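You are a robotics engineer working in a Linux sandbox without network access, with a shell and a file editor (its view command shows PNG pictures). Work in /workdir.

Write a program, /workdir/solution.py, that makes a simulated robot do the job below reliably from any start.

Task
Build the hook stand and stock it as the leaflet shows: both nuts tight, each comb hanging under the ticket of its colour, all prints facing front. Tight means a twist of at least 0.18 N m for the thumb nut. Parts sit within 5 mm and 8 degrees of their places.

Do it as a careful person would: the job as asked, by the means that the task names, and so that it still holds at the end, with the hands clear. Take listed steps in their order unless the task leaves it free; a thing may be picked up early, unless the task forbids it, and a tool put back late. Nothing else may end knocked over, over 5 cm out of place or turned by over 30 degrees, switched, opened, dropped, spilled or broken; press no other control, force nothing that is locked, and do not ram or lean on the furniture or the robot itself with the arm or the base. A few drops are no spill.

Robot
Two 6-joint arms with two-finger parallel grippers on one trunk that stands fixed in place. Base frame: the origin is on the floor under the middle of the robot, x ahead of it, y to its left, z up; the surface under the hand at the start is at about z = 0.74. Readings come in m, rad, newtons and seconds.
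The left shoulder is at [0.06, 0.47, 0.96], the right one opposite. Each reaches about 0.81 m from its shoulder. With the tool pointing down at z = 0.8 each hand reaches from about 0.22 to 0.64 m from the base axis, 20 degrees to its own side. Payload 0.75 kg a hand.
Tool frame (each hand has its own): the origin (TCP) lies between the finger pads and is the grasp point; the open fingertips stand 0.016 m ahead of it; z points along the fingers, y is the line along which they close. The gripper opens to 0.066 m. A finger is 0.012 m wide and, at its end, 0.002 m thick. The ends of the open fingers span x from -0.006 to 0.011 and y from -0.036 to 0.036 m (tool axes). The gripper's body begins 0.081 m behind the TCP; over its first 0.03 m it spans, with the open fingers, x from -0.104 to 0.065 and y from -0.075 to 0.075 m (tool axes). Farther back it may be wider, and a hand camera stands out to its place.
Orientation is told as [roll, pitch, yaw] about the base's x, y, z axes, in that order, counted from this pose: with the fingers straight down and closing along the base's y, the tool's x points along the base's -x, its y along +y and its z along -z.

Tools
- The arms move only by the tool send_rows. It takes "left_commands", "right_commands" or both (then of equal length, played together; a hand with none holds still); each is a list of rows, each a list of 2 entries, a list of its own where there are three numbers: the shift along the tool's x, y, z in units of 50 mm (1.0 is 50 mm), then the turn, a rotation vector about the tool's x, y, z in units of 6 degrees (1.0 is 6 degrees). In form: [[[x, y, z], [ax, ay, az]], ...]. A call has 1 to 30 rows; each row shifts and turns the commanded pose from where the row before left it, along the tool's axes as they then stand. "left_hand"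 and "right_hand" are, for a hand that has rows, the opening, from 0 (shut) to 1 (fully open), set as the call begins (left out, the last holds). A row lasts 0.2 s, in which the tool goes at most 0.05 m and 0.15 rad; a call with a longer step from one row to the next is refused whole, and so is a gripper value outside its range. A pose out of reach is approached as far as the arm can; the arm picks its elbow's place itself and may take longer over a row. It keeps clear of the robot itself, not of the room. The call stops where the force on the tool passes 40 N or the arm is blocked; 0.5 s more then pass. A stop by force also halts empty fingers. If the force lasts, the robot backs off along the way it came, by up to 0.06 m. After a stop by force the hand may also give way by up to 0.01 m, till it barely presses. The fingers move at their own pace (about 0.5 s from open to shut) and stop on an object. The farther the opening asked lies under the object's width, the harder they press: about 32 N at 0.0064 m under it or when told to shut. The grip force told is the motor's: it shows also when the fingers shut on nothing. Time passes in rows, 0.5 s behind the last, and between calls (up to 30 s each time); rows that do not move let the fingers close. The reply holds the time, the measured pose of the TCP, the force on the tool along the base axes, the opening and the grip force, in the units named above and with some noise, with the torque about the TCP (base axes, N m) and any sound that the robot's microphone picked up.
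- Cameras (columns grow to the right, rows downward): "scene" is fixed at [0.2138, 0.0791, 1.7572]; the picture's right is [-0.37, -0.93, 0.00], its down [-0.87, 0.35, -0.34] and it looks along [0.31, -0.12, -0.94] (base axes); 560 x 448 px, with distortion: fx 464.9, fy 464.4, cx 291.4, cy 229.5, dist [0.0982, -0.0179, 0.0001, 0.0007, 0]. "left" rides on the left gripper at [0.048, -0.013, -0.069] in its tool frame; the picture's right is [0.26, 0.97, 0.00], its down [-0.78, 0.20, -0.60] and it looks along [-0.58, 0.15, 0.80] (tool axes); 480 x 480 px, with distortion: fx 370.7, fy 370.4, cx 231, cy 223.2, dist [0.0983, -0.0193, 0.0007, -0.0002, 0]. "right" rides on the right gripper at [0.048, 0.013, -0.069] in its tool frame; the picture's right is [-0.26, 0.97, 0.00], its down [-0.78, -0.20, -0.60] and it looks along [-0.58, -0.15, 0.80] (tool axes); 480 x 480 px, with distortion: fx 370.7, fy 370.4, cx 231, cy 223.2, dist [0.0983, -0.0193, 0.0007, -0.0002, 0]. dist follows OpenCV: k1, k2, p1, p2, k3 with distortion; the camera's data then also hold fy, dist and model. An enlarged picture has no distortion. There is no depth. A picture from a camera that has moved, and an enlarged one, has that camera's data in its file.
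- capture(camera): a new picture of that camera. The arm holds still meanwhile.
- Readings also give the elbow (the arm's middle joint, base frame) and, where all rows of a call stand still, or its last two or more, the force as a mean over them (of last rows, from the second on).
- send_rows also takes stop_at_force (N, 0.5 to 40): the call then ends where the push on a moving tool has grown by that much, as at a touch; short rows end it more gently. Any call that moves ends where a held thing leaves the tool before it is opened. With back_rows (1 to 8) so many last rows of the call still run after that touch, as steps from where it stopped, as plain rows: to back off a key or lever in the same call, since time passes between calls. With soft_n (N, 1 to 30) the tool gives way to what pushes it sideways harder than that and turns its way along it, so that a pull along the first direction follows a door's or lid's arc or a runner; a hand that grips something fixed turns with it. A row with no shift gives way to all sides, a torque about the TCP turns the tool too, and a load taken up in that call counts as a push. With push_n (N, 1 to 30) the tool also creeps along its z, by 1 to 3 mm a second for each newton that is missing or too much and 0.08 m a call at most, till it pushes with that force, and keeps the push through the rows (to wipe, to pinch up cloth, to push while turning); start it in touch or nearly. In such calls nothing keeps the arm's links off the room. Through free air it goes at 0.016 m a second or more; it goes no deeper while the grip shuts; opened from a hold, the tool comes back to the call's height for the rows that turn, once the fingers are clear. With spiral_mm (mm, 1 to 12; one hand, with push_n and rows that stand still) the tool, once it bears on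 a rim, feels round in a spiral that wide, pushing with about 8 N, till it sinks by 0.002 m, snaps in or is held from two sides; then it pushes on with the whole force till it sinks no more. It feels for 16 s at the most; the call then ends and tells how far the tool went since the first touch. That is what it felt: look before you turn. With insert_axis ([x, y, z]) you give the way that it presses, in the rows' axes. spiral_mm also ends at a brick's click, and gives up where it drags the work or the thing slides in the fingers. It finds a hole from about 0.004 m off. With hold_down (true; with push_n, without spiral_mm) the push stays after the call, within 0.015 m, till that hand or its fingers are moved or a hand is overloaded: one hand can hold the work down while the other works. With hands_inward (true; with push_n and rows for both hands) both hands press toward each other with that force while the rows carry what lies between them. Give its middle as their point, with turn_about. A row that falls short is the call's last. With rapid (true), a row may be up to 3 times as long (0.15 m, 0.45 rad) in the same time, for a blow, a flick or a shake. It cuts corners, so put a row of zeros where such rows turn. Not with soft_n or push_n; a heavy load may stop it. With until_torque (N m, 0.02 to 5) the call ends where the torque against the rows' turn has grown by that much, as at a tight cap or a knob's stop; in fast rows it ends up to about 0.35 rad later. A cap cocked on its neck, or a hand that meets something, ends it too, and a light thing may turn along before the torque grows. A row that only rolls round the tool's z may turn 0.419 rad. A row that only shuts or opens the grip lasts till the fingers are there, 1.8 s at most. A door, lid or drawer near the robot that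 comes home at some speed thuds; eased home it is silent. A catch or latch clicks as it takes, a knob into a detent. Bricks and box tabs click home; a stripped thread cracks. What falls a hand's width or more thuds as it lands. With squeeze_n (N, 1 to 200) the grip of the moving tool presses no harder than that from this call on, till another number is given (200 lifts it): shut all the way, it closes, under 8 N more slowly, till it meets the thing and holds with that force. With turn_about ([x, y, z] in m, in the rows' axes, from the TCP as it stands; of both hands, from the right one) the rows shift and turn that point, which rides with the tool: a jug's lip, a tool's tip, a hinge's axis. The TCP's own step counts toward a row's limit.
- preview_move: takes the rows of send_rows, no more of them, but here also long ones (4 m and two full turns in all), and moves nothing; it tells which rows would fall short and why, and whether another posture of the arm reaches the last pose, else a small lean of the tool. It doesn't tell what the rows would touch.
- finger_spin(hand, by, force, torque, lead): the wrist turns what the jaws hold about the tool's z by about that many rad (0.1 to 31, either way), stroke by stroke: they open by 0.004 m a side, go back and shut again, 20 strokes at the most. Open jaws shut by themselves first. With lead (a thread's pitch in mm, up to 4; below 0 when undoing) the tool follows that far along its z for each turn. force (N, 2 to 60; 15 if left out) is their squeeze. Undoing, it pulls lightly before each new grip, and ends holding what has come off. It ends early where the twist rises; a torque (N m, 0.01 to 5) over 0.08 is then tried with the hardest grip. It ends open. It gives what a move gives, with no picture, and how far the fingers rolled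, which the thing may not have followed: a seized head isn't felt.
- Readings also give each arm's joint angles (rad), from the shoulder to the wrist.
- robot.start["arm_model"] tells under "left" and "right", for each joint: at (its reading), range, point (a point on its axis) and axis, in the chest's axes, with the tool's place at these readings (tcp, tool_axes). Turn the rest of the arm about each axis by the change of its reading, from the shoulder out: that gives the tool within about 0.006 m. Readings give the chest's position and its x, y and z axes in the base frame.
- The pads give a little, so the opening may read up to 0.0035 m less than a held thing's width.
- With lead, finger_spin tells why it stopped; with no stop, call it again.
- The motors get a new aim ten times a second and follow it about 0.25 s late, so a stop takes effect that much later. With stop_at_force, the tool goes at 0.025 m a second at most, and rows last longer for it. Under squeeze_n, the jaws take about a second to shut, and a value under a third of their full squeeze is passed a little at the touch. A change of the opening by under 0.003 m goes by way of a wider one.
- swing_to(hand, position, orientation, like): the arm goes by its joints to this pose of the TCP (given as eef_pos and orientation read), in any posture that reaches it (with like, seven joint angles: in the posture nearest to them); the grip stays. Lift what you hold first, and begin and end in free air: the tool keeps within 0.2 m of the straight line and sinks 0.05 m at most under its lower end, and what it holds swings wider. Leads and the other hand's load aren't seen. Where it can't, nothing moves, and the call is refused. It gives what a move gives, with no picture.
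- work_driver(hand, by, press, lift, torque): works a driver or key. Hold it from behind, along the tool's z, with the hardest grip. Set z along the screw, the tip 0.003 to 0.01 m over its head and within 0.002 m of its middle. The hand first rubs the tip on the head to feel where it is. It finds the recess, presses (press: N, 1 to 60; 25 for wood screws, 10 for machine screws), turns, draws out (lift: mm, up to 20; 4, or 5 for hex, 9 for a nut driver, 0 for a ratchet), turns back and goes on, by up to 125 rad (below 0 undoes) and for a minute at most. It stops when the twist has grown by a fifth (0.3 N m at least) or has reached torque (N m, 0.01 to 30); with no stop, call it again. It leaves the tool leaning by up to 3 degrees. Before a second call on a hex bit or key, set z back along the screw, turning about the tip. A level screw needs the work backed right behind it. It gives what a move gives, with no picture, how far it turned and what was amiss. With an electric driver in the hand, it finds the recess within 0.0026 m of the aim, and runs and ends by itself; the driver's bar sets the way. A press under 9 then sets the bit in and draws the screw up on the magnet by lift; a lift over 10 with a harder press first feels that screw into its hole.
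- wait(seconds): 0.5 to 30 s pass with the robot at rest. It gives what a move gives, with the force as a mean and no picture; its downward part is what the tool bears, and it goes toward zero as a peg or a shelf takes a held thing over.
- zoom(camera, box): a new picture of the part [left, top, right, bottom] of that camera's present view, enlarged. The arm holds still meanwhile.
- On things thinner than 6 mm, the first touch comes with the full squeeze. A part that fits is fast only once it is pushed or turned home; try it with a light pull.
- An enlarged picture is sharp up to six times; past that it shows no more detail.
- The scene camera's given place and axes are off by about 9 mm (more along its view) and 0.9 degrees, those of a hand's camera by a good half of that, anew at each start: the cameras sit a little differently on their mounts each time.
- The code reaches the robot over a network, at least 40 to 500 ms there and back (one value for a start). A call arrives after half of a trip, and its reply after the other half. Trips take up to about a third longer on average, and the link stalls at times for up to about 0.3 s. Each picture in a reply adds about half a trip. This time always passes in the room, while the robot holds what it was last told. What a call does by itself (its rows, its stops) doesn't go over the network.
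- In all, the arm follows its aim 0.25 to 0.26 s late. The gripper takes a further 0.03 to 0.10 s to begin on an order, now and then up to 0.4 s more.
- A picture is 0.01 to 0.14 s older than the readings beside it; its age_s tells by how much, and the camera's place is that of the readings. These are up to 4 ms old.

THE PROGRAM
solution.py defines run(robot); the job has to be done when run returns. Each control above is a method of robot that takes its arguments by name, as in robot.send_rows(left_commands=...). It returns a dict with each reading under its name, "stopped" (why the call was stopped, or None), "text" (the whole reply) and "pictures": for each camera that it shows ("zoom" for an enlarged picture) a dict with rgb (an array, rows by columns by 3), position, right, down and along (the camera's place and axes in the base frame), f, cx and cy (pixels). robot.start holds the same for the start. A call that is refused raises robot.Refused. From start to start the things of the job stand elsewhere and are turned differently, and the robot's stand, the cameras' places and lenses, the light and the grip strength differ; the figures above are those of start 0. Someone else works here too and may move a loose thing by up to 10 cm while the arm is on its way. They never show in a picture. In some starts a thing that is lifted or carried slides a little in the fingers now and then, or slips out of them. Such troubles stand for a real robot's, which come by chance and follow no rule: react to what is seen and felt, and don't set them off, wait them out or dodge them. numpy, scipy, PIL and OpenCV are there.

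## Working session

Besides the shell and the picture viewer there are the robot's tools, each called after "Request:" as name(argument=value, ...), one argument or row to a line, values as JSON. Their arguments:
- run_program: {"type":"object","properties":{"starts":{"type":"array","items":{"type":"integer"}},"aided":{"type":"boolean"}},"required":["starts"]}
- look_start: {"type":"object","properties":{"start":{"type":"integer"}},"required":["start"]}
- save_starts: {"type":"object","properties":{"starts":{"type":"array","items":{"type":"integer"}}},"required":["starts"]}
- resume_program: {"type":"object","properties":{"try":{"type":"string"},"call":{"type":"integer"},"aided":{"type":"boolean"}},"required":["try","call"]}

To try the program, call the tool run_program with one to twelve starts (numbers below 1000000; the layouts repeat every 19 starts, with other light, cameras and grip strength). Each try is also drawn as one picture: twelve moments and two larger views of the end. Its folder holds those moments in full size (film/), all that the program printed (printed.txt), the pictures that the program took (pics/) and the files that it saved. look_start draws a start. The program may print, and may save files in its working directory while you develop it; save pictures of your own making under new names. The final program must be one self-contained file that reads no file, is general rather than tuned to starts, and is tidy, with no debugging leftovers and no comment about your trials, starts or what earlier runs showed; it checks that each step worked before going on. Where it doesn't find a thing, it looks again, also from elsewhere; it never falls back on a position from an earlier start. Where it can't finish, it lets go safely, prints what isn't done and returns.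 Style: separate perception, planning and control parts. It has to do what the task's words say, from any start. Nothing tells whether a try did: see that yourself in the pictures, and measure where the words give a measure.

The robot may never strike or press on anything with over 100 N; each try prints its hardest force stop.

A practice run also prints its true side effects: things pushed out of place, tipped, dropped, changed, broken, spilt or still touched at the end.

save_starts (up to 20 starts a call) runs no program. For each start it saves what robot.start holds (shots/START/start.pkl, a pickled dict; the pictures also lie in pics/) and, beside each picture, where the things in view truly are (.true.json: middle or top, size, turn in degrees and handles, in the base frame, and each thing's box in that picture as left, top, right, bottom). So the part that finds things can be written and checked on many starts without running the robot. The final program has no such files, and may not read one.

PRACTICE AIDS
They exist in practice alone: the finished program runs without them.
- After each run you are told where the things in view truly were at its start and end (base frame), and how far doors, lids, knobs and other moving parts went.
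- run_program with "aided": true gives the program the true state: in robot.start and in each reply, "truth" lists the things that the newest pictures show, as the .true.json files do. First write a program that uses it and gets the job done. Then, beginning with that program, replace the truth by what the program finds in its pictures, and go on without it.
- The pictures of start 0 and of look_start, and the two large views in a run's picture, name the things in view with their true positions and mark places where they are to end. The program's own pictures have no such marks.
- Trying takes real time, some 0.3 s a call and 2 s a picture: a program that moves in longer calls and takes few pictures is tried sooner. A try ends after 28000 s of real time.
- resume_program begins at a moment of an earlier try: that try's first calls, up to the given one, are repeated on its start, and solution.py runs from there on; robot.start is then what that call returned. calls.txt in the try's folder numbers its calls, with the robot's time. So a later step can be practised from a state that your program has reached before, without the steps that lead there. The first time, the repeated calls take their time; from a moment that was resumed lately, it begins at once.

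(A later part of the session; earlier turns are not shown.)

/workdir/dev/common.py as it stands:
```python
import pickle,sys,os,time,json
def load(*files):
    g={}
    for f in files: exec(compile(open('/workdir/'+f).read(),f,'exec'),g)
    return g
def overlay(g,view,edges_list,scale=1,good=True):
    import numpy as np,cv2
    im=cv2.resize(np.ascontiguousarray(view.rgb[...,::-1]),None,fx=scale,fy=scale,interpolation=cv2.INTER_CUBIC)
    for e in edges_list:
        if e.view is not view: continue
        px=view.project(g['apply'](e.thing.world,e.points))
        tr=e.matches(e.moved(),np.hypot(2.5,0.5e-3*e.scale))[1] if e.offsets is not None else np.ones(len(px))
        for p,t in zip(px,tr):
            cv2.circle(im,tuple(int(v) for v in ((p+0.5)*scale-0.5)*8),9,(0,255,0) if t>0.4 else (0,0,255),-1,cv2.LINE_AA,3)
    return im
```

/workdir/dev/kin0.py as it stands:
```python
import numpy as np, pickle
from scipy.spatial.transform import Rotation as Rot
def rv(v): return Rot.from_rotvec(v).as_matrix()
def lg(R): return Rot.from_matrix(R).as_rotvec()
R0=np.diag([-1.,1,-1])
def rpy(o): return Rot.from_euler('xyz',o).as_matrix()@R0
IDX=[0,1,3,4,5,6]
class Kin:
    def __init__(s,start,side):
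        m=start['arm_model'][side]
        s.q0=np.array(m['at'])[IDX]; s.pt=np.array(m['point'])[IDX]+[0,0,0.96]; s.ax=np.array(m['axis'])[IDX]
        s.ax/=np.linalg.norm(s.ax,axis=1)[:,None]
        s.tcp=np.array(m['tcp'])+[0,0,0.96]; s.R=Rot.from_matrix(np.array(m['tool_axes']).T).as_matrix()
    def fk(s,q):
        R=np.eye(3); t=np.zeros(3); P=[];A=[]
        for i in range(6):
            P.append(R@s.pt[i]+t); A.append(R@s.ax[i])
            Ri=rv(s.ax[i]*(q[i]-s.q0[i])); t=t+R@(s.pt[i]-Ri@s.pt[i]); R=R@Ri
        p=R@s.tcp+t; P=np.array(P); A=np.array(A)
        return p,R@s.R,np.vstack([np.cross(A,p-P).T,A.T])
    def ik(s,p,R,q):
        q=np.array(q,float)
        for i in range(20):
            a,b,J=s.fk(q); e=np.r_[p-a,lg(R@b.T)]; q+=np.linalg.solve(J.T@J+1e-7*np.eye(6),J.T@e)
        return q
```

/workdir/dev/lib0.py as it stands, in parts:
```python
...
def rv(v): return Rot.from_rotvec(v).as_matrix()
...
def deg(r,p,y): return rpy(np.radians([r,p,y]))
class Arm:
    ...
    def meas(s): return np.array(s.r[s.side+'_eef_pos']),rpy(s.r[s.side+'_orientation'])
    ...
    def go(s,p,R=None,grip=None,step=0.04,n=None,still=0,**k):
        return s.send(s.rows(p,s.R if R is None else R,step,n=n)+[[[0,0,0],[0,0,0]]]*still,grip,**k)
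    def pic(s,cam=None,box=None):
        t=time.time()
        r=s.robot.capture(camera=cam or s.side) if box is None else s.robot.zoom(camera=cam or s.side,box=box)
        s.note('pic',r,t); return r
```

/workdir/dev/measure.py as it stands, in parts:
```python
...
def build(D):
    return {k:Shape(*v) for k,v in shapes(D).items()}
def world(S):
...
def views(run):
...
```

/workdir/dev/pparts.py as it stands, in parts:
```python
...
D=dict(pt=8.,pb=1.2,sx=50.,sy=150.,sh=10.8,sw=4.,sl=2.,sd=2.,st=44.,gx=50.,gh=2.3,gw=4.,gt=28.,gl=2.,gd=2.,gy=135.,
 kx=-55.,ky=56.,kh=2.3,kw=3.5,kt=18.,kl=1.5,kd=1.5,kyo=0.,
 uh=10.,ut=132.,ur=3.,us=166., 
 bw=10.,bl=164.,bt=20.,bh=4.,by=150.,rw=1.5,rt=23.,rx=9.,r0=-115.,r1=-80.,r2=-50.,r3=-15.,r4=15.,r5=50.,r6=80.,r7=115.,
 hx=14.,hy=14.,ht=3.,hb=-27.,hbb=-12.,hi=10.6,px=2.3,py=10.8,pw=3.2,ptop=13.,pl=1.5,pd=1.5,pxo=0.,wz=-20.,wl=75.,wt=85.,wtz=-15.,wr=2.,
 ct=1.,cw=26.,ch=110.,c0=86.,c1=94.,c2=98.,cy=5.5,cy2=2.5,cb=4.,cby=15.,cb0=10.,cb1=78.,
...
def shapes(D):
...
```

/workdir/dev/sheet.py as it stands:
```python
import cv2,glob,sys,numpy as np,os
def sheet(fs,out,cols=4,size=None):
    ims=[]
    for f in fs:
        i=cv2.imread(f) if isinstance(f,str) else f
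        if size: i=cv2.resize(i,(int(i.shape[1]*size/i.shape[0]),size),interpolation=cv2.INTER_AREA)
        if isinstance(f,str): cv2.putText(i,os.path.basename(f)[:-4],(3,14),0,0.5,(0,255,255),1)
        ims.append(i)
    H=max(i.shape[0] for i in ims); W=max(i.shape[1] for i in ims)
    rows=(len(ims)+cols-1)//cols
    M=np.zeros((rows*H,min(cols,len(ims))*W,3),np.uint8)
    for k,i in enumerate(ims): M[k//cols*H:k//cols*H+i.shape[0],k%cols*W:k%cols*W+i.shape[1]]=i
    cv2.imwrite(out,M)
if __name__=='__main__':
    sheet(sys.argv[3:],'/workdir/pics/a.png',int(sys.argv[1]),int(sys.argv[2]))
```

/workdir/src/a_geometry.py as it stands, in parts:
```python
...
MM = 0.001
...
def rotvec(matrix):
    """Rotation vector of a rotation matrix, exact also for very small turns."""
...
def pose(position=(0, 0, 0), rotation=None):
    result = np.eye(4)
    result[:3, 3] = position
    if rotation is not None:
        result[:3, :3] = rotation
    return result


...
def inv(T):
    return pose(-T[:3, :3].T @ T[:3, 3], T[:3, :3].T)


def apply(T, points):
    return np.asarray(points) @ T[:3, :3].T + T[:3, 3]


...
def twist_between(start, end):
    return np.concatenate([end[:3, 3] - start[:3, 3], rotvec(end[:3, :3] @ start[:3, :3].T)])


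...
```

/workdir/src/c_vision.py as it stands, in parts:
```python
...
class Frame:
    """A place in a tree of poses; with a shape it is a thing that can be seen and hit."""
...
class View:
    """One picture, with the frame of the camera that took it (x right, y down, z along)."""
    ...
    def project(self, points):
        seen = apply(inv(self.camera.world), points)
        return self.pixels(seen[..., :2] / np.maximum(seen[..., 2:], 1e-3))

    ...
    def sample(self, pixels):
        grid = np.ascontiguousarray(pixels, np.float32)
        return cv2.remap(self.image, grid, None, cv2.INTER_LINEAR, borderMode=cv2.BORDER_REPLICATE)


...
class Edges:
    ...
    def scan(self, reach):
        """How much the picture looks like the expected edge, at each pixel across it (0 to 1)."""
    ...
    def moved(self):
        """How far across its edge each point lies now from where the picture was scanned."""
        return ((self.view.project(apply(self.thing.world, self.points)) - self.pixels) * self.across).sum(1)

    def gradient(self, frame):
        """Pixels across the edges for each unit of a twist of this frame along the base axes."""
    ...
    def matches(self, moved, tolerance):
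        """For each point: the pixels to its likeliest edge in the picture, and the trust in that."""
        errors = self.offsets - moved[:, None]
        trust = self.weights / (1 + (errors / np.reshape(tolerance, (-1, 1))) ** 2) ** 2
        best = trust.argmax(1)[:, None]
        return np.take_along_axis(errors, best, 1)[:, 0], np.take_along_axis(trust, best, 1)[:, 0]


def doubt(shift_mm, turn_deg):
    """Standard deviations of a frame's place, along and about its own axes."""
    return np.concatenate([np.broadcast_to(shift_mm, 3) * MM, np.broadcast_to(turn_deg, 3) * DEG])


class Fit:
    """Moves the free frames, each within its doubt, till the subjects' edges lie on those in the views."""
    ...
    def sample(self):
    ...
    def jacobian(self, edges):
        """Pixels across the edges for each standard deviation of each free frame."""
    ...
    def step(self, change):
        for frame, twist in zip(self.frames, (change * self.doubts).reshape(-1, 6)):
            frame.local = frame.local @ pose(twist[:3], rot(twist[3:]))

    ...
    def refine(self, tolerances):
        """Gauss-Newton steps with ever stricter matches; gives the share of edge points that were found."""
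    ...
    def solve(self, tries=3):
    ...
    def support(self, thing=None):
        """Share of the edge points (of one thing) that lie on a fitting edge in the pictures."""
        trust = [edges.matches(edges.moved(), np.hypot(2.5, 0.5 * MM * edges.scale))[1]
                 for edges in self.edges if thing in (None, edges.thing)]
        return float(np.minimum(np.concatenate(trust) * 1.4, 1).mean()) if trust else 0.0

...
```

View /workdir/pics/a.png

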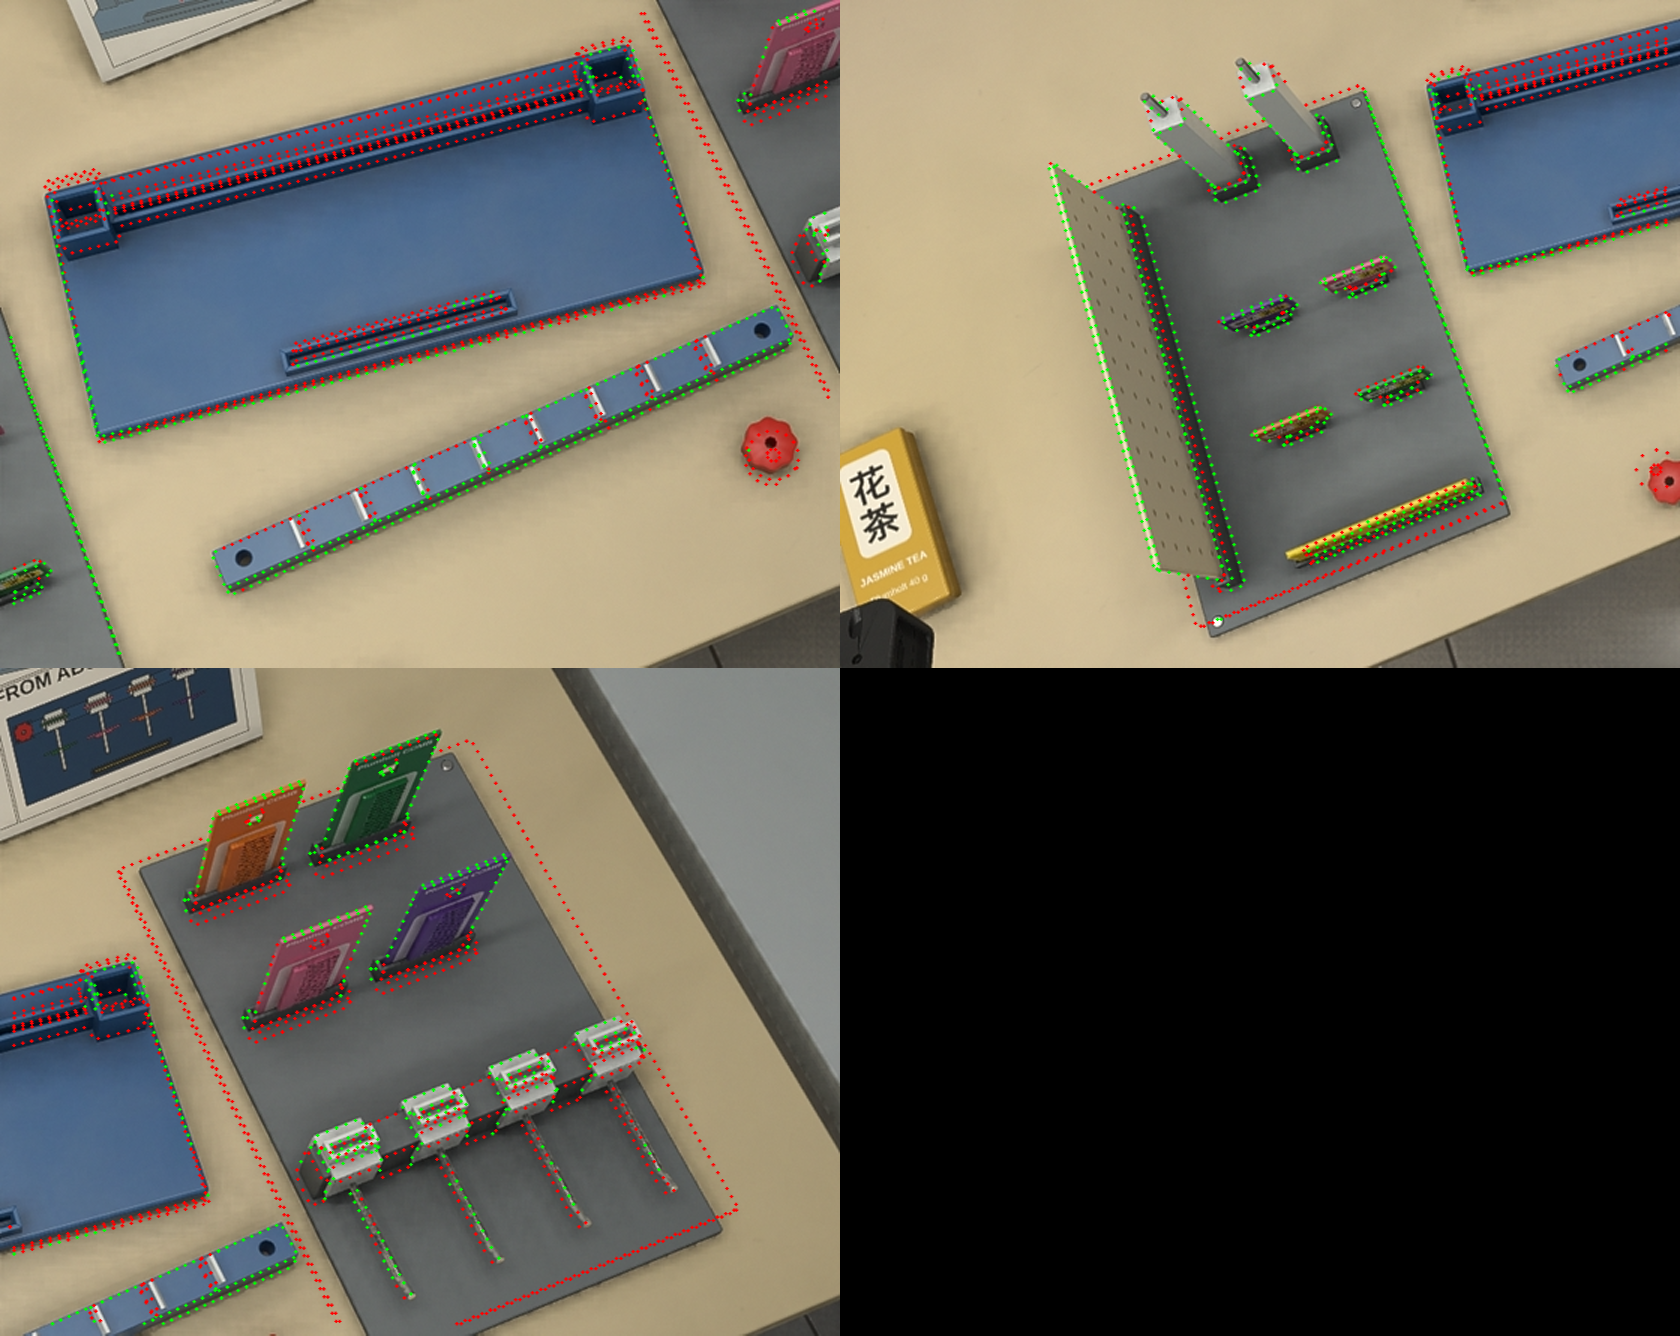

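```bash
cd /workdir; cat > dev/measure2.py <<'E'
import sys; sys.path.insert(0,'/workdir/dev')
from measure import *
def corners(D):
    return {k:np.vstack([s.corners for s in v[0]]+[r[0]*MM for r in v[1]]) for k,v in shapes(D).items()}
def bundle(W,cams,D,keys,free,tols,sig=2.0,D0=None):
    S=build(D)
    for w in W.values(): w.shape=S[w.kind]
    c0=corners(D); dC={}
    for k in keys:
        c1=corners({**D,k:D[k]+0.01}); dC[k]={n:(c1[n]-c0[n])/0.01 for n in c0 if np.abs(c1[n]-c0[n]).max()>0}
    f=Fit([v for c in cams for v in c.views],[w for w in W.values() if w.kind!='table'],list(W.values()),free,limit=1000)
    f.sample(); Js=[]
    for e in f.edges:
        e.scan(2*tols[0]+2+1.5e-3*e.scale.max()); rep=np.minimum(np.bincount(e.edge)[e.edge],12); e.variance=.25+rep*(0.07e-3*e.scale)**2
        G=e.gradient(e.thing)[:,:3]@e.thing.world[:3,:3]; P=np.zeros((len(e),len(keys))); en=e.thing.shape.ends[e.edge]
        for j,k in enumerate(keys):
            d=dC[k].get(e.thing.kind)
            if d is not None: P[:,j]=((d[en[:,0]]*(1-e.fraction[:,None])+d[en[:,1]]*e.fraction[:,None])*G).sum(1)*sig
        Js.append(np.hstack([f.jacobian(e),P]))
    x=np.zeros(Js[0].shape[1]); n=len(f.doubts); m0=[e.moved() for e in f.edges]
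    for t in tols:
        H=np.eye(len(x)); b=-x.copy()
        for e,J,m in zip(f.edges,Js,m0):
            er,tr=e.matches(m+J@x,np.hypot(t,0.12e-3*t*e.scale)); w=J.T*tr/(e.variance+(t/3)**2); H+=w@J; b+=w@er
        x+=np.linalg.solve(H,b)
    f.step(x[:n]); sd=np.sqrt(np.diag(np.linalg.inv(H)))[n:]*sig
    for k,v in zip(keys,x[n:]): D[k]+=v*sig
    S=build(D)
    for w in W.values(): w.shape=S[w.kind]
    return dict(zip(keys,sd))
def freeset(W,cams):
    fr={c:doubt(1,.3) for c in cams}
    for k,w in W.items():
        if k in('base','bar') or k.startswith('nut'): fr[w]=doubt((2,2,.001),(.001,.001,3 if 'nut' in k else .5))
        elif k.startswith('comb'): fr[w]=doubt((1,.3,.01),(.2,1,.5))
        elif k.startswith('hook'): fr[w]=doubt((.5,.3,.1),(.2,1,.5))
        elif k.startswith(('sign',)): fr[w]=doubt((1,1,.01),(.01,1,.2))
        elif k.startswith('ticket'): fr[w]=doubt((.1,.1,.01),(.1,.5,.2))
    return fr
if __name__=='__main__':
    D.update(sx=42,gx=42,kx=-58,ky=61,gw_=60,signy=275,signx=385,soy=61,lx0=365,lx1=685,ly1=400,rx0=365,rx1=682,ry0=-422,ry1=-208,r0=-113,r1=-78,r2=-46,cox=3,gt=26)
    S=build(D); W=world(S); cams=views('005_start0'); cams[0].world=pickle.load(open('dev/scene0.pkl','rb'))
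    sc=cams[0]; sc.views=sc.views[1:]
    for k in('nut0','nut1'): print(Fit(sc.views,[W[k]],list(W.values()),{W[k]:doubt((10,10,.001),(.001,.001,12))}).solve().support(),W[k].local[:3,3]*1000)
    keys='sx gx kx ky gw_ soy signx signy lx0 lx1 ly0 ly1 rx0 rx1 ry0 ry1 r0 r1 r2 r3 r4 r5 r6 r7 cox gt by sy railx raily0 raily1 gh_ pt'.split()
    for tols in((10,8,6,5,4),(5,4,3,2),(3,2,1.5)):
        sd=bundle(W,[sc],D,keys,freeset(W,[sc]),tols)
    print({k:round(D[k],1) for k in keys})
    subj=[w for w in W.values() if w.kind!='table']
    for c in cams[1:]:
        t=time.time(); f=Fit(c.views[:1],subj,list(W.values()),{c:doubt(6,2.5)},limit=60).solve(5); s=f.support()
        f=Fit(c.views,subj,list(W.values()),{c:doubt(1,.5)}).solve(1)
        print(c.name,round(s,2),round(f.support(),2),twist_between(c.read,c.world)*[1e3,1e3,1e3,57.3,57.3,57.3],round(time.time()-t,1))
    pickle.dump((D,{k:w.local for k,w in W.items()},[c.local for c in cams]),open('dev/m1.pkl','wb'))
E
python3 dev/measure2.py
```

```text
0.763133634533995 [ 386.61 -156.41    0.  ]
0.6013102426561814 [339.59  94.42   0.  ]
{'sx': np.float64(43.2), 'gx': np.float64(43.6), 'kx': np.float64(-60.1), 'ky': np.float64(60.8), 'gw_': np.float64(63.4), 'soy': np.float64(60.6), 'signx': np.float64(384.7), 'signy': np.float64(274.2), 'lx0': np.float64(360.1), 'lx1': np.float64(683.4), 'ly0': np.float64(199.8), 'ly1': np.float64(403.3), 'rx0': np.float64(360.3), 'rx1': np.float64(684.7), 'ry0': np.float64(-415.3), 'ry1': np.float64(-210.6), 'r0': np.float64(-119.3), 'r1': np.float64(-84.3), 'r2': np.float64(-51.2), 'r3': np.float64(-16.5), 'r4': np.float64(15.8), 'r5': np.float64(51.6), 'r6': np.float64(84.0), 'r7': np.float64(119.9), 'cox': np.float64(5.8), 'gt': np.float64(29.2), 'by': np.float64(149.9), 'sy':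 np.float64(149.5), 'railx': np.float64(470.5), 'raily0': np.float64(-406.7), 'raily1': np.float64(-215.2), 'gh_': np.float64(33.8), 'pt': np.float64(12.1)}
right 0.38 0.46 [  0.18   4.15 -14.09  -0.69  -2.06  -1.23] 1.2
right 0.55 0.63 [ 6.45  4.92 -5.04  1.29 -1.95 -0.77] 1.7
right 0.59 0.55 [-4.78  8.87 -3.28 -1.73 -0.95 -1.64] 1.7
right 0.66 0.6 [ 0.73  6.97 -2.66 -1.47 -1.01 -1.66] 1.6
right 0.62 0.7 [ 6.76  5.82 -1.04  1.64 -2.07 -0.18] 1.6
right 0.69 0.66 [-0.36 10.23 -3.67 -0.62 -1.82 -1.74] 1.2
right 0.48 0.54 [ -2.13   8.32 -13.86   0.5   -2.56  -1.01] 0.6
right 0.62 0.65 [ 4.36 12.04 -0.61  1.57 -1.1  -1.07] 0.8
right 0.61 0.6 [ -2.96   6.98 -13.74   1.32  -2.5   -0.8 ] 0.5
right 0.51 0.66 [ 2.93 13.3   0.02  2.59 -0.31 -0.43] 0.9
right 0.57 0.57 [ 4.28 10.23 -4.7   0.2  -1.32 -1.15] 0.7
left 0.56 0.56 [ 3.02  2.49 -1.59 -2.64  0.24 -0.7 ] 0.7
left 0.52 0.51 [ 5.76  0.24 -2.   -2.77  1.48  0.02] 0.6
left 0.56 0.6 [ 2.98  2.73 -6.24 -3.59  1.41  0.12] 0.6
left 0.58 0.66 [ 1.64  2.25 -4.62 -3.3  -0.13  0.74] 0.8
left 0.66 0.61 [ 1.07  2.98 -0.28 -2.6   0.56  0.52] 1.2
left 0.75 0.67 [ 1.94  3.59 -4.39 -2.73  0.03  0.45] 1.0
left 0.6 0.64 [ 1.54 -4.56 -4.57 -2.13  0.2   0.85] 0.9
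left 0.64 0.6 [ 3.33  4.79 -3.45 -2.85 -0.69  0.2 ] 0.8
left 0.58 0.64 [ 2.51  4.79 -4.57 -2.55 -1.14 -0.25] 0.5
left 0.75 0.65 [ 2.19  0.35 -4.14 -2.48 -0.66  0.45] 0.7
```

```bash
cd /workdir; cat > dev/measure3.py <<'E'
import sys; sys.path.insert(0,'/workdir/dev')
from measure2 import *
D_,Wl,Cl=pickle.load(open(sys.argv[1],'rb')); D.update(D_)
exec(sys.argv[3])
S=build(D); W=world(S); cams=views('005_start0'); cams[0].views=cams[0].views[1:]
for k,w in W.items(): w.local=Wl[k]
for c,l in zip(cams,Cl): c.local=l
W.pop('combpink')
keys=[k for k in D if k not in('ch','cw','cb','cby','cb0','cb1','nh','us','th','tw','bl','st')]
for tols in((6,5,4,3),(4,3,2),(3,2,1.5),(2,1.5,1.2),(1.5,1.2,1)):
    fr=freeset(W,cams)
    for c in cams[1:]: fr[c]=doubt(4,1.5)
    sd=bundle(W,cams,D,keys,fr,tols,sig=1.0)
print(' '.join(f'{k}={D[k]:.2f}'+('?' if sd[k]>0.15 else '') for k in keys))
for k,w in W.items(): print(k,w.local[:3,3]*1000,rotvec(w.local[:3,:3])/DEG)
Wl.update({k:w.local for k,w in W.items()})
pickle.dump((D,Wl,[c.local for c in cams]),open(sys.argv[2],'wb'))
ims=[]
for c in cams[1:]:
    f=Fit(c.views[1:],[w for w in W.values() if w.kind!='table'],list(W.values()),{c:doubt(.01,.001)},limit=2000); f.refine((1,))
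    ims.append(overlay(g,c.views[1],f.edges,1))
pickle.dump(ims,open('dev/ims.pkl','wb'))
sheet([ims[i] for i in (0,1,2,4,6,7,9,10,12,15,17,18)],'/workdir/pics/a.png',4)
E
python3 dev/measure3.py dev/m1.pkl dev/m2.pkl "D.update(kt=22,tb=17)"
```

```text
pt=13.45 pb=0.89 sx=42.81 sy=150.01 sh=10.46 sw=3.80 sl=1.25 sd=2.39 gx=42.98 gh=2.10 gw=3.81 gt=31.44 gl=1.09 gd=2.45 gy=135.22? kx=-61.21 ky=60.50 kh=2.39 kw=3.94 kt=23.75 kl=1.52 kd=1.93 kyo=0.05 uh=9.93 ut=135.00 ur=2.87 bw=9.83 bt=20.09 bh=4.37 by=149.99 rw=1.03 rt=23.20 rx=7.98 r0=-120.03 r1=-84.20 r2=-52.08 r3=-16.21 r4=15.94 r5=51.89 r6=84.04 r7=119.97 hx=13.37 hy=13.95 ht=1.92 hb=-26.86 hbb=-12.00? hi=10.43 px=1.89 py=10.42 pw=3.38 ptop=13.10 pl=1.25 pd=2.15 pxo=0.03 wz=-18.80 wl=69.65? wt=83.01 wtz=-14.58? wr=1.88 ct=1.14 c0=86.20 c1=89.33? c2=96.11? cy=5.51 cy2=-2.10? tt=1.37 tb=13.66 tby=10.01 gt_=2.03 gw_=60.03 gh_=35.64 nr=14.52 nz0=4.62 nz1=16.63 nn=3.27 lx0=359.82 lx1=684.23 ly0=200.35 ly1=405.00 rx0=359.99 rx1=684.01 ry0=-414.59 ry1=-210.49 uoh=11.85 uow=2.10 uot=26.11 toh=2.71 toy=11.97 tow=2.04 tot=16.23 soh=2.42 soy=61.11 sow=2.88 sot=15.67 poh=1.82 poy=132.31 pow=2.81 pot=32.02 coh=2.45 coy=28.01 cow=1.99 cot=21.24 cox=2.77 railx=469.74 railw=9.33 railt=44.89 raily0=-406.44 raily1=-215.28 signx=384.95 signy=274.98
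table [  0.   0. 740.] [0. 0. 0.]
lmat [0. 0. 0.] [0. 0. 0.]
rmat [0. 0. 0.] [0. 0. 0.]
base [576.85  -3.72  -0.  ] [ 0.    0.   -6.75]
bar [437.74 -26.99   0.  ] [-0.    0.    1.81]
upright0 [655. 245.   6.] [0. 0. 0.]
upright1 [655. 305.   6.] [0. 0. 0.]
panel [520. 380.   6.] [ 0.  0. 90.]
hook0 [ 469.69 -232.93   45.99] [-0.02 -0.11 -0.19]
hook1 [ 469.69 -284.9    46.19] [-0.03 -0.18  0.19]
hook2 [ 469.63 -336.97   46.19] [ 0.01 -0.11  0.39]
hook3 [ 469.63 -388.95   46.19] [ 0.08 -0.04  0.42]
combgreen [ 649.8  -335.11    6.  ] [-0.07 -1.53 -0.06]
ticketgreen [464.95 239.96   5.99] [0.04 0.35 0.22]
ticketpink [544.74 239.98   6.  ] [0.   0.19 0.  ]
comborange [ 649.84 -255.01    6.01] [-0.03 -1.53  0.01]
ticketorange [464.79 309.95   6.01] [-0.16  0.24 -0.01]
combpurple [ 569.83 -335.09    6.02] [-0.13 -1.53 -0.02]
ticketpurple [544.84 309.99   5.99] [-0.12  0.16 -0.1 ]
sign [385.18 274.93   6.  ] [ 0.   -0.7   0.06]
nut0 [ 385.33 -155.59   -0.  ] [ 0.  -0.  26.6]
nut1 [338.71  94.82  -0.  ] [  0.    -0.   -10.03]
```

View /workdir/pics/a.png

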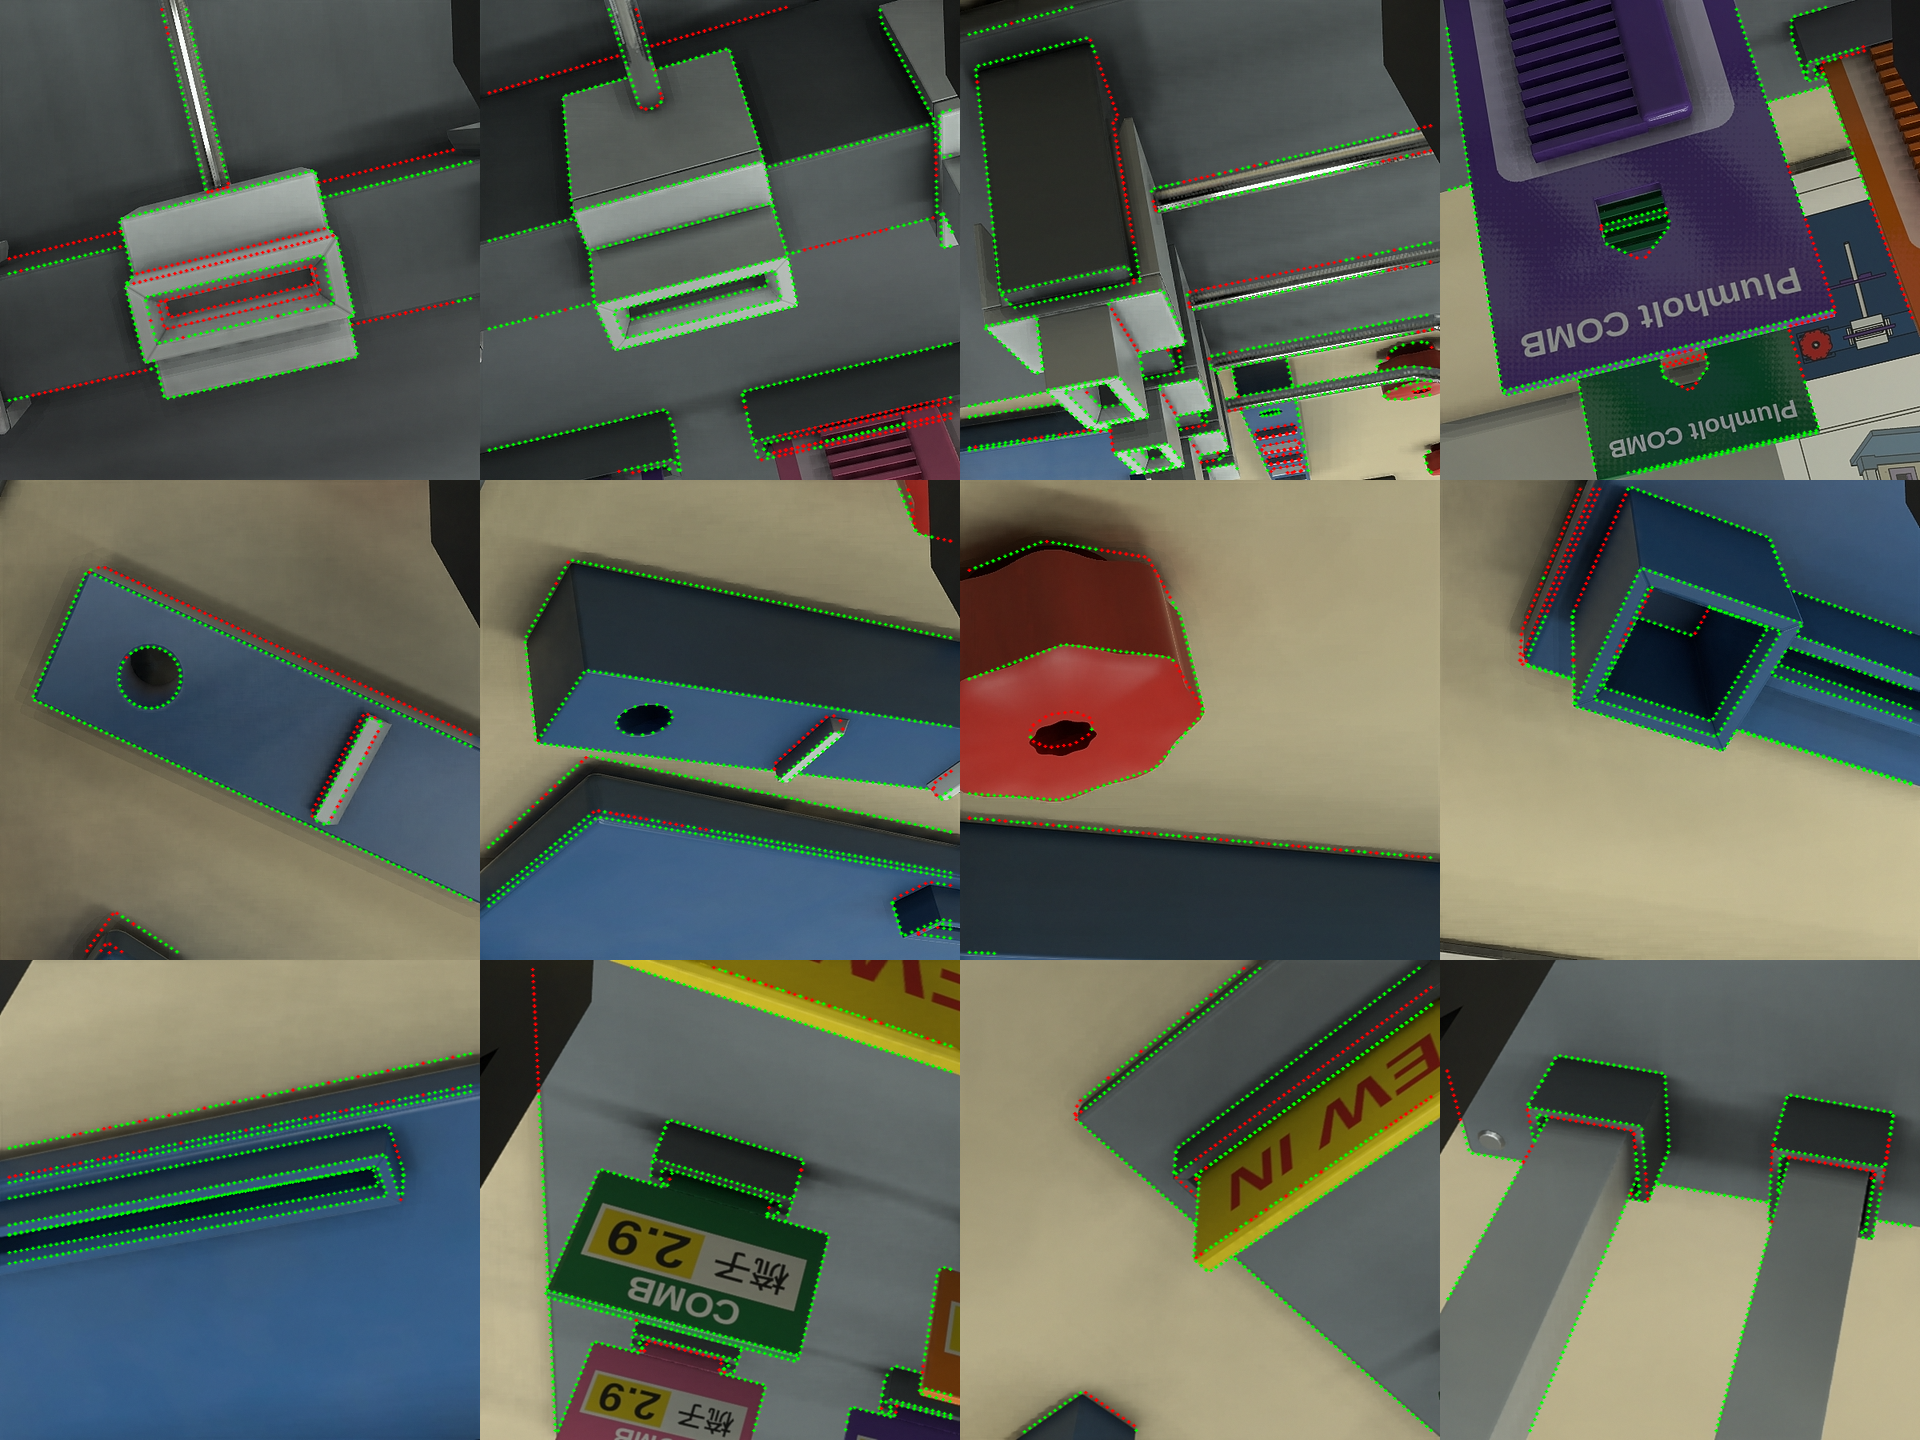

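```bash
cd /workdir; cat > exp/e3.py <<'E'
def run(robot):
    log=[]
    L=Arm(robot,'left',log); R=Arm(robot,'right',log)
    R.go([0.22,-0.44,1.05],deg(0,0,0))
    for w in (1,0.6,0.3,0.1,0):
        L.go([0.42,0.25,1.0],deg(0,0,0),grip=w,still=4); L.pic()
    L.pic(box=[150,50,310,210])
    def scene(a):
        pc=robot.start['pictures']['scene']; p,Rm=a.meas(); v=p-0.09*Rm[:,2]-pc['position']
        u=pc['cx']+pc['f']*(v@pc['right'])/(v@pc['along']); w=pc['cy']+pc['f']*(v@pc['down'])/(v@pc['along'])
        a.pic('scene',[int(u-110),int(w-88),int(u+110),int(w+88)])
    Rh=deg(0,-90,0); Rh=rv([0,0,np.radians(-50)])@Rh
    for k,g in ((0,1),(90,1),(180,1),(180,0),(90,0)):
        L.go([0.45,0.0,1.05],Rh@rv([0,0,np.radians(k)]),grip=g,still=4); scene(L); print(L.r['text'][:200])
    pickle.dump(log,open('log.pkl','wb'))
E
cat dev/lib0.py exp/e3.py > solution.py
```

```text
(no output)
```

Request:
run_program(
  starts=[0],
)

```text
start 0: the program ran to its end; ended at 36 s after 22 calls; force stops 0; side effects: none; picture: runs/006_start0/film.png
truly, at the start (base frame, m): hook stand base middle [0.577, -0.004, 0.762], turned -97.0 degrees; upright middle [0.655, 0.245, 0.829], turned -90.0 degrees; upright middle [0.655, 0.305, 0.829], turned -90.0 degrees; dotted back panel middle [0.52, 0.38, 0.812], turned 0.0 degrees; hook bar middle [0.438, -0.027, 0.751], turned -88.0 degrees; display hook middle [0.434, -0.233, 0.779], turned -90.0 degrees; green comb middle [0.647, -0.335, 0.801], turned -90.0 degrees; green ticket middle [0.465, 0.24, 0.766], turned -90.0 degrees; display hook middle [0.434, -0.285, 0.779], turned -90.0 degrees; pink comb middle [0.567, -0.255, 0.801], turned -90.0 degrees; pink ticket middle [0.545, 0.24,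 0.766], turned -90.0 degrees; display hook middle [0.434, -0.337, 0.779], turned -90.0 degrees; orange comb middle [0.647, -0.255, 0.801], turned -90.0 degrees; orange ticket middle [0.465, 0.31, 0.766], turned -90.0 degrees; display hook middle [0.434, -0.389, 0.779], turned -90.0 degrees; purple comb middle [0.567, -0.335, 0.801], turned -90.0 degrees
truly, at the end (base frame, m): hook stand base middle [0.577, -0.004, 0.762], turned -97.0 degrees; upright middle [0.655, 0.245, 0.829], turned -90.0 degrees; upright middle [0.655, 0.305, 0.829], turned -90.0 degrees; dotted back panel middle [0.52, 0.38, 0.812], turned 0.0 degrees; hook bar middle [0.438, -0.027, 0.751], turned -88.0 degrees; display hook middle [0.434, -0.233, 0.779], turned -90.0 degrees; green comb middle [0.647, -0.335, 0.801], turned -90.0 degrees; green ticket middle [0.465, 0.24, 0.766], turned -90.0 degrees; display hook middle [0.434, -0.285, 0.779], turned -90.0 degrees; pink comb middle [0.567, -0.255, 0.801], turned -90.0 degrees; pink ticket middle [0.545, 0.24, 0.766], turned -90.0 degrees; display hook middle [0.434, -0.337, 0.779], turned -90.0 degrees; orange comb middle [0.647, -0.255, 0.801], turned -90.0 degrees; orange ticket middle [0.465, 0.31, 0.766], turned -90.0 degrees; display hook middle [0.434, -0.389, 0.779], turned -90.0 degrees; purple comb middle [0.567, -0.335, 0.801], turned -90.0 degrees
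time_s: 18.7
left_eef_pos: [0.4488, 0.0118, 1.0513]
left_orientation: [0.154, -1.512, -0.991]
left_ft_force: [-6.1, 9.0, 1.5]
left_wrist_torque: [0.19, 0.23, 0.04]
left_width: 0.0662
left_gripper_forc
time_s: 23.4
left_eef_pos: [0.4477, 0.0093, 1.0519]
left_orientation: [1.52, 0.005, -2.412]
left_ft_force: [-5.2, 4.9, 0.7]
left_mean force: [-5.1, 4.92, 0.66]
left_wrist_torque: [-0.16, -0.05, 0.02]

time_s: 28.1
left_eef_pos: [0.4476, 0.0087, 1.0532]
left_orientation: [-0.112, 1.524, 2.185]
left_ft_force: [-4.8, 4.4, 2.4]
left_mean force: [-4.12, 4.63, 2.84]
left_wrist_torque: [0.16, 0.25, 0.02]

time_s: 30.6
left_eef_pos: [0.4477, 0.0085, 1.0529]
left_orientation: [-0.215, 1.522, 2.082]
left_ft_force: [-3.0, 2.8, 1.6]
left_mean force: [-3.48, 3.59, 1.97]
left_wrist_torque: [0.05, 0.11, 0.02]

time_s: 35.3
left_eef_pos: [0.4477, 0.0084, 1.0523]
left_orientation: [1.522, 0.014, -2.416]
left_ft_force: [-2.5, 0.7, 1.0]
left_mean force: [-1.55, 1.86, 1.16]
left_wrist_torque: [-0.22, -0.18, 0.07
```

```bash
cd /workdir; d=$(ls -d runs/* | tail -1); python3 dev/sheet.py 3 0 $(ls $d/pics/*.png | grep -v /000_ | sed -n '1p;3p;5,11p')
```

```text
(no output)
```

View /workdir/pics/a.png

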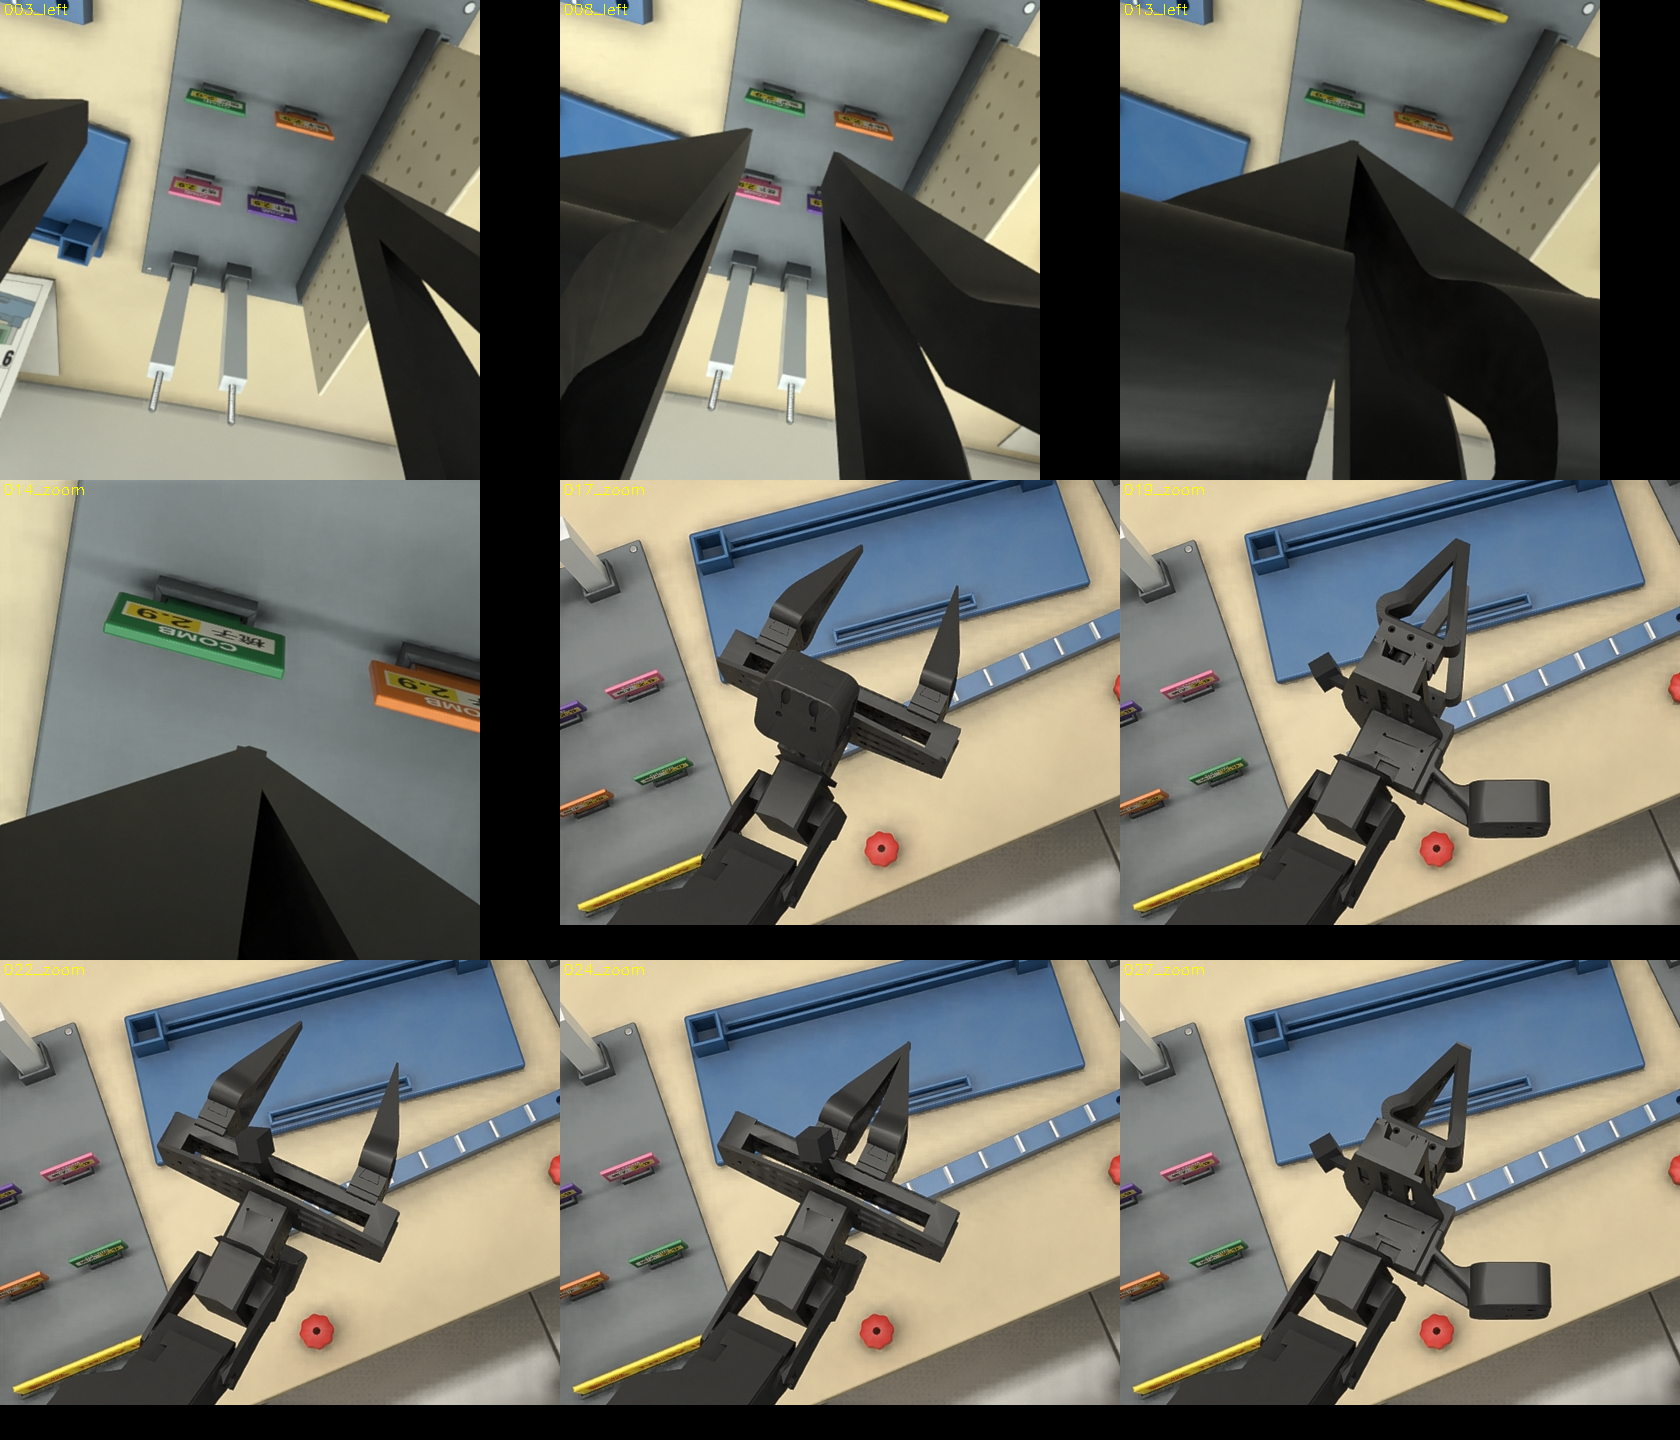

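```bash
cd /workdir; cat > dev/grip1.py <<'E'
import sys; sys.path.insert(0,'/workdir/dev')
from measure import *
from kin0 import rpy
log=[l for l in pickle.load(open('runs/006_start0/log.pkl','rb')) if l['kind']=='pic']
sc=Frame('scene',pickle.load(open('dev/m2.pkl','rb'))[2][0])
def ortho(l,axis,off):
    r=l['r']; v=View(r['pictures']['zoom'],sc); T=pose(r['left_eef_pos'],rpy(r['left_orientation']))
    s=3; a,z=np.meshgrid(np.arange(-120,100,1/s),np.arange(-230,30,1/s)); P=np.zeros(a.shape+(3,)); P[...,axis]=a; P[...,1-axis]=off; P[...,2]=z
    px=v.project(apply(T,P*MM)).astype(np.float32); im=cv2.remap(v.rgb[...,::-1].copy(),px,None,cv2.INTER_CUBIC)
    im=(255*(im/255)**0.6).astype(np.uint8)
    for k in range(-120,100,20): cv2.line(im,((k+120)*s,0),((k+120)*s,9999),(0,0,255) if k==0 else (0,160,0),1); cv2.putText(im,str(k),((k+120)*s,12),0,.4,(0,0,0))
    for k in range(-220,30,20): cv2.line(im,(0,(k+230)*s),(9999,(k+230)*s),(0,0,255) if k==0 else (0,160,0),1); cv2.putText(im,str(k),(0,(k+230)*s),0,.4,(0,0,0))
    return im
sheet([ortho(log[-1],0,0),ortho(log[-3],1,0),ortho(log[-2],1,0)],'pics/a.png',3)
E
python3 dev/grip1.py
```

```text
Traceback (most recent call last):
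  File "/workdir/dev/grip1.py", line 14, in <module>
    sheet([ortho(log[-1],0,0),ortho(log[-3],1,0),ortho(log[-2],1,0)],'pics/a.png',3)
           ~~~~~^^^^^^^^^^^^^
  File "/workdir/dev/grip1.py", line 7, in ortho
    r=l['r']; v=View(r['pictures']['zoom'],sc); T=pose(r['left_eef_pos'],rpy(r['left_orientation']))
                                                       ~^^^^^^^^^^^^^^^^
KeyError: 'left_eef_pos'
```

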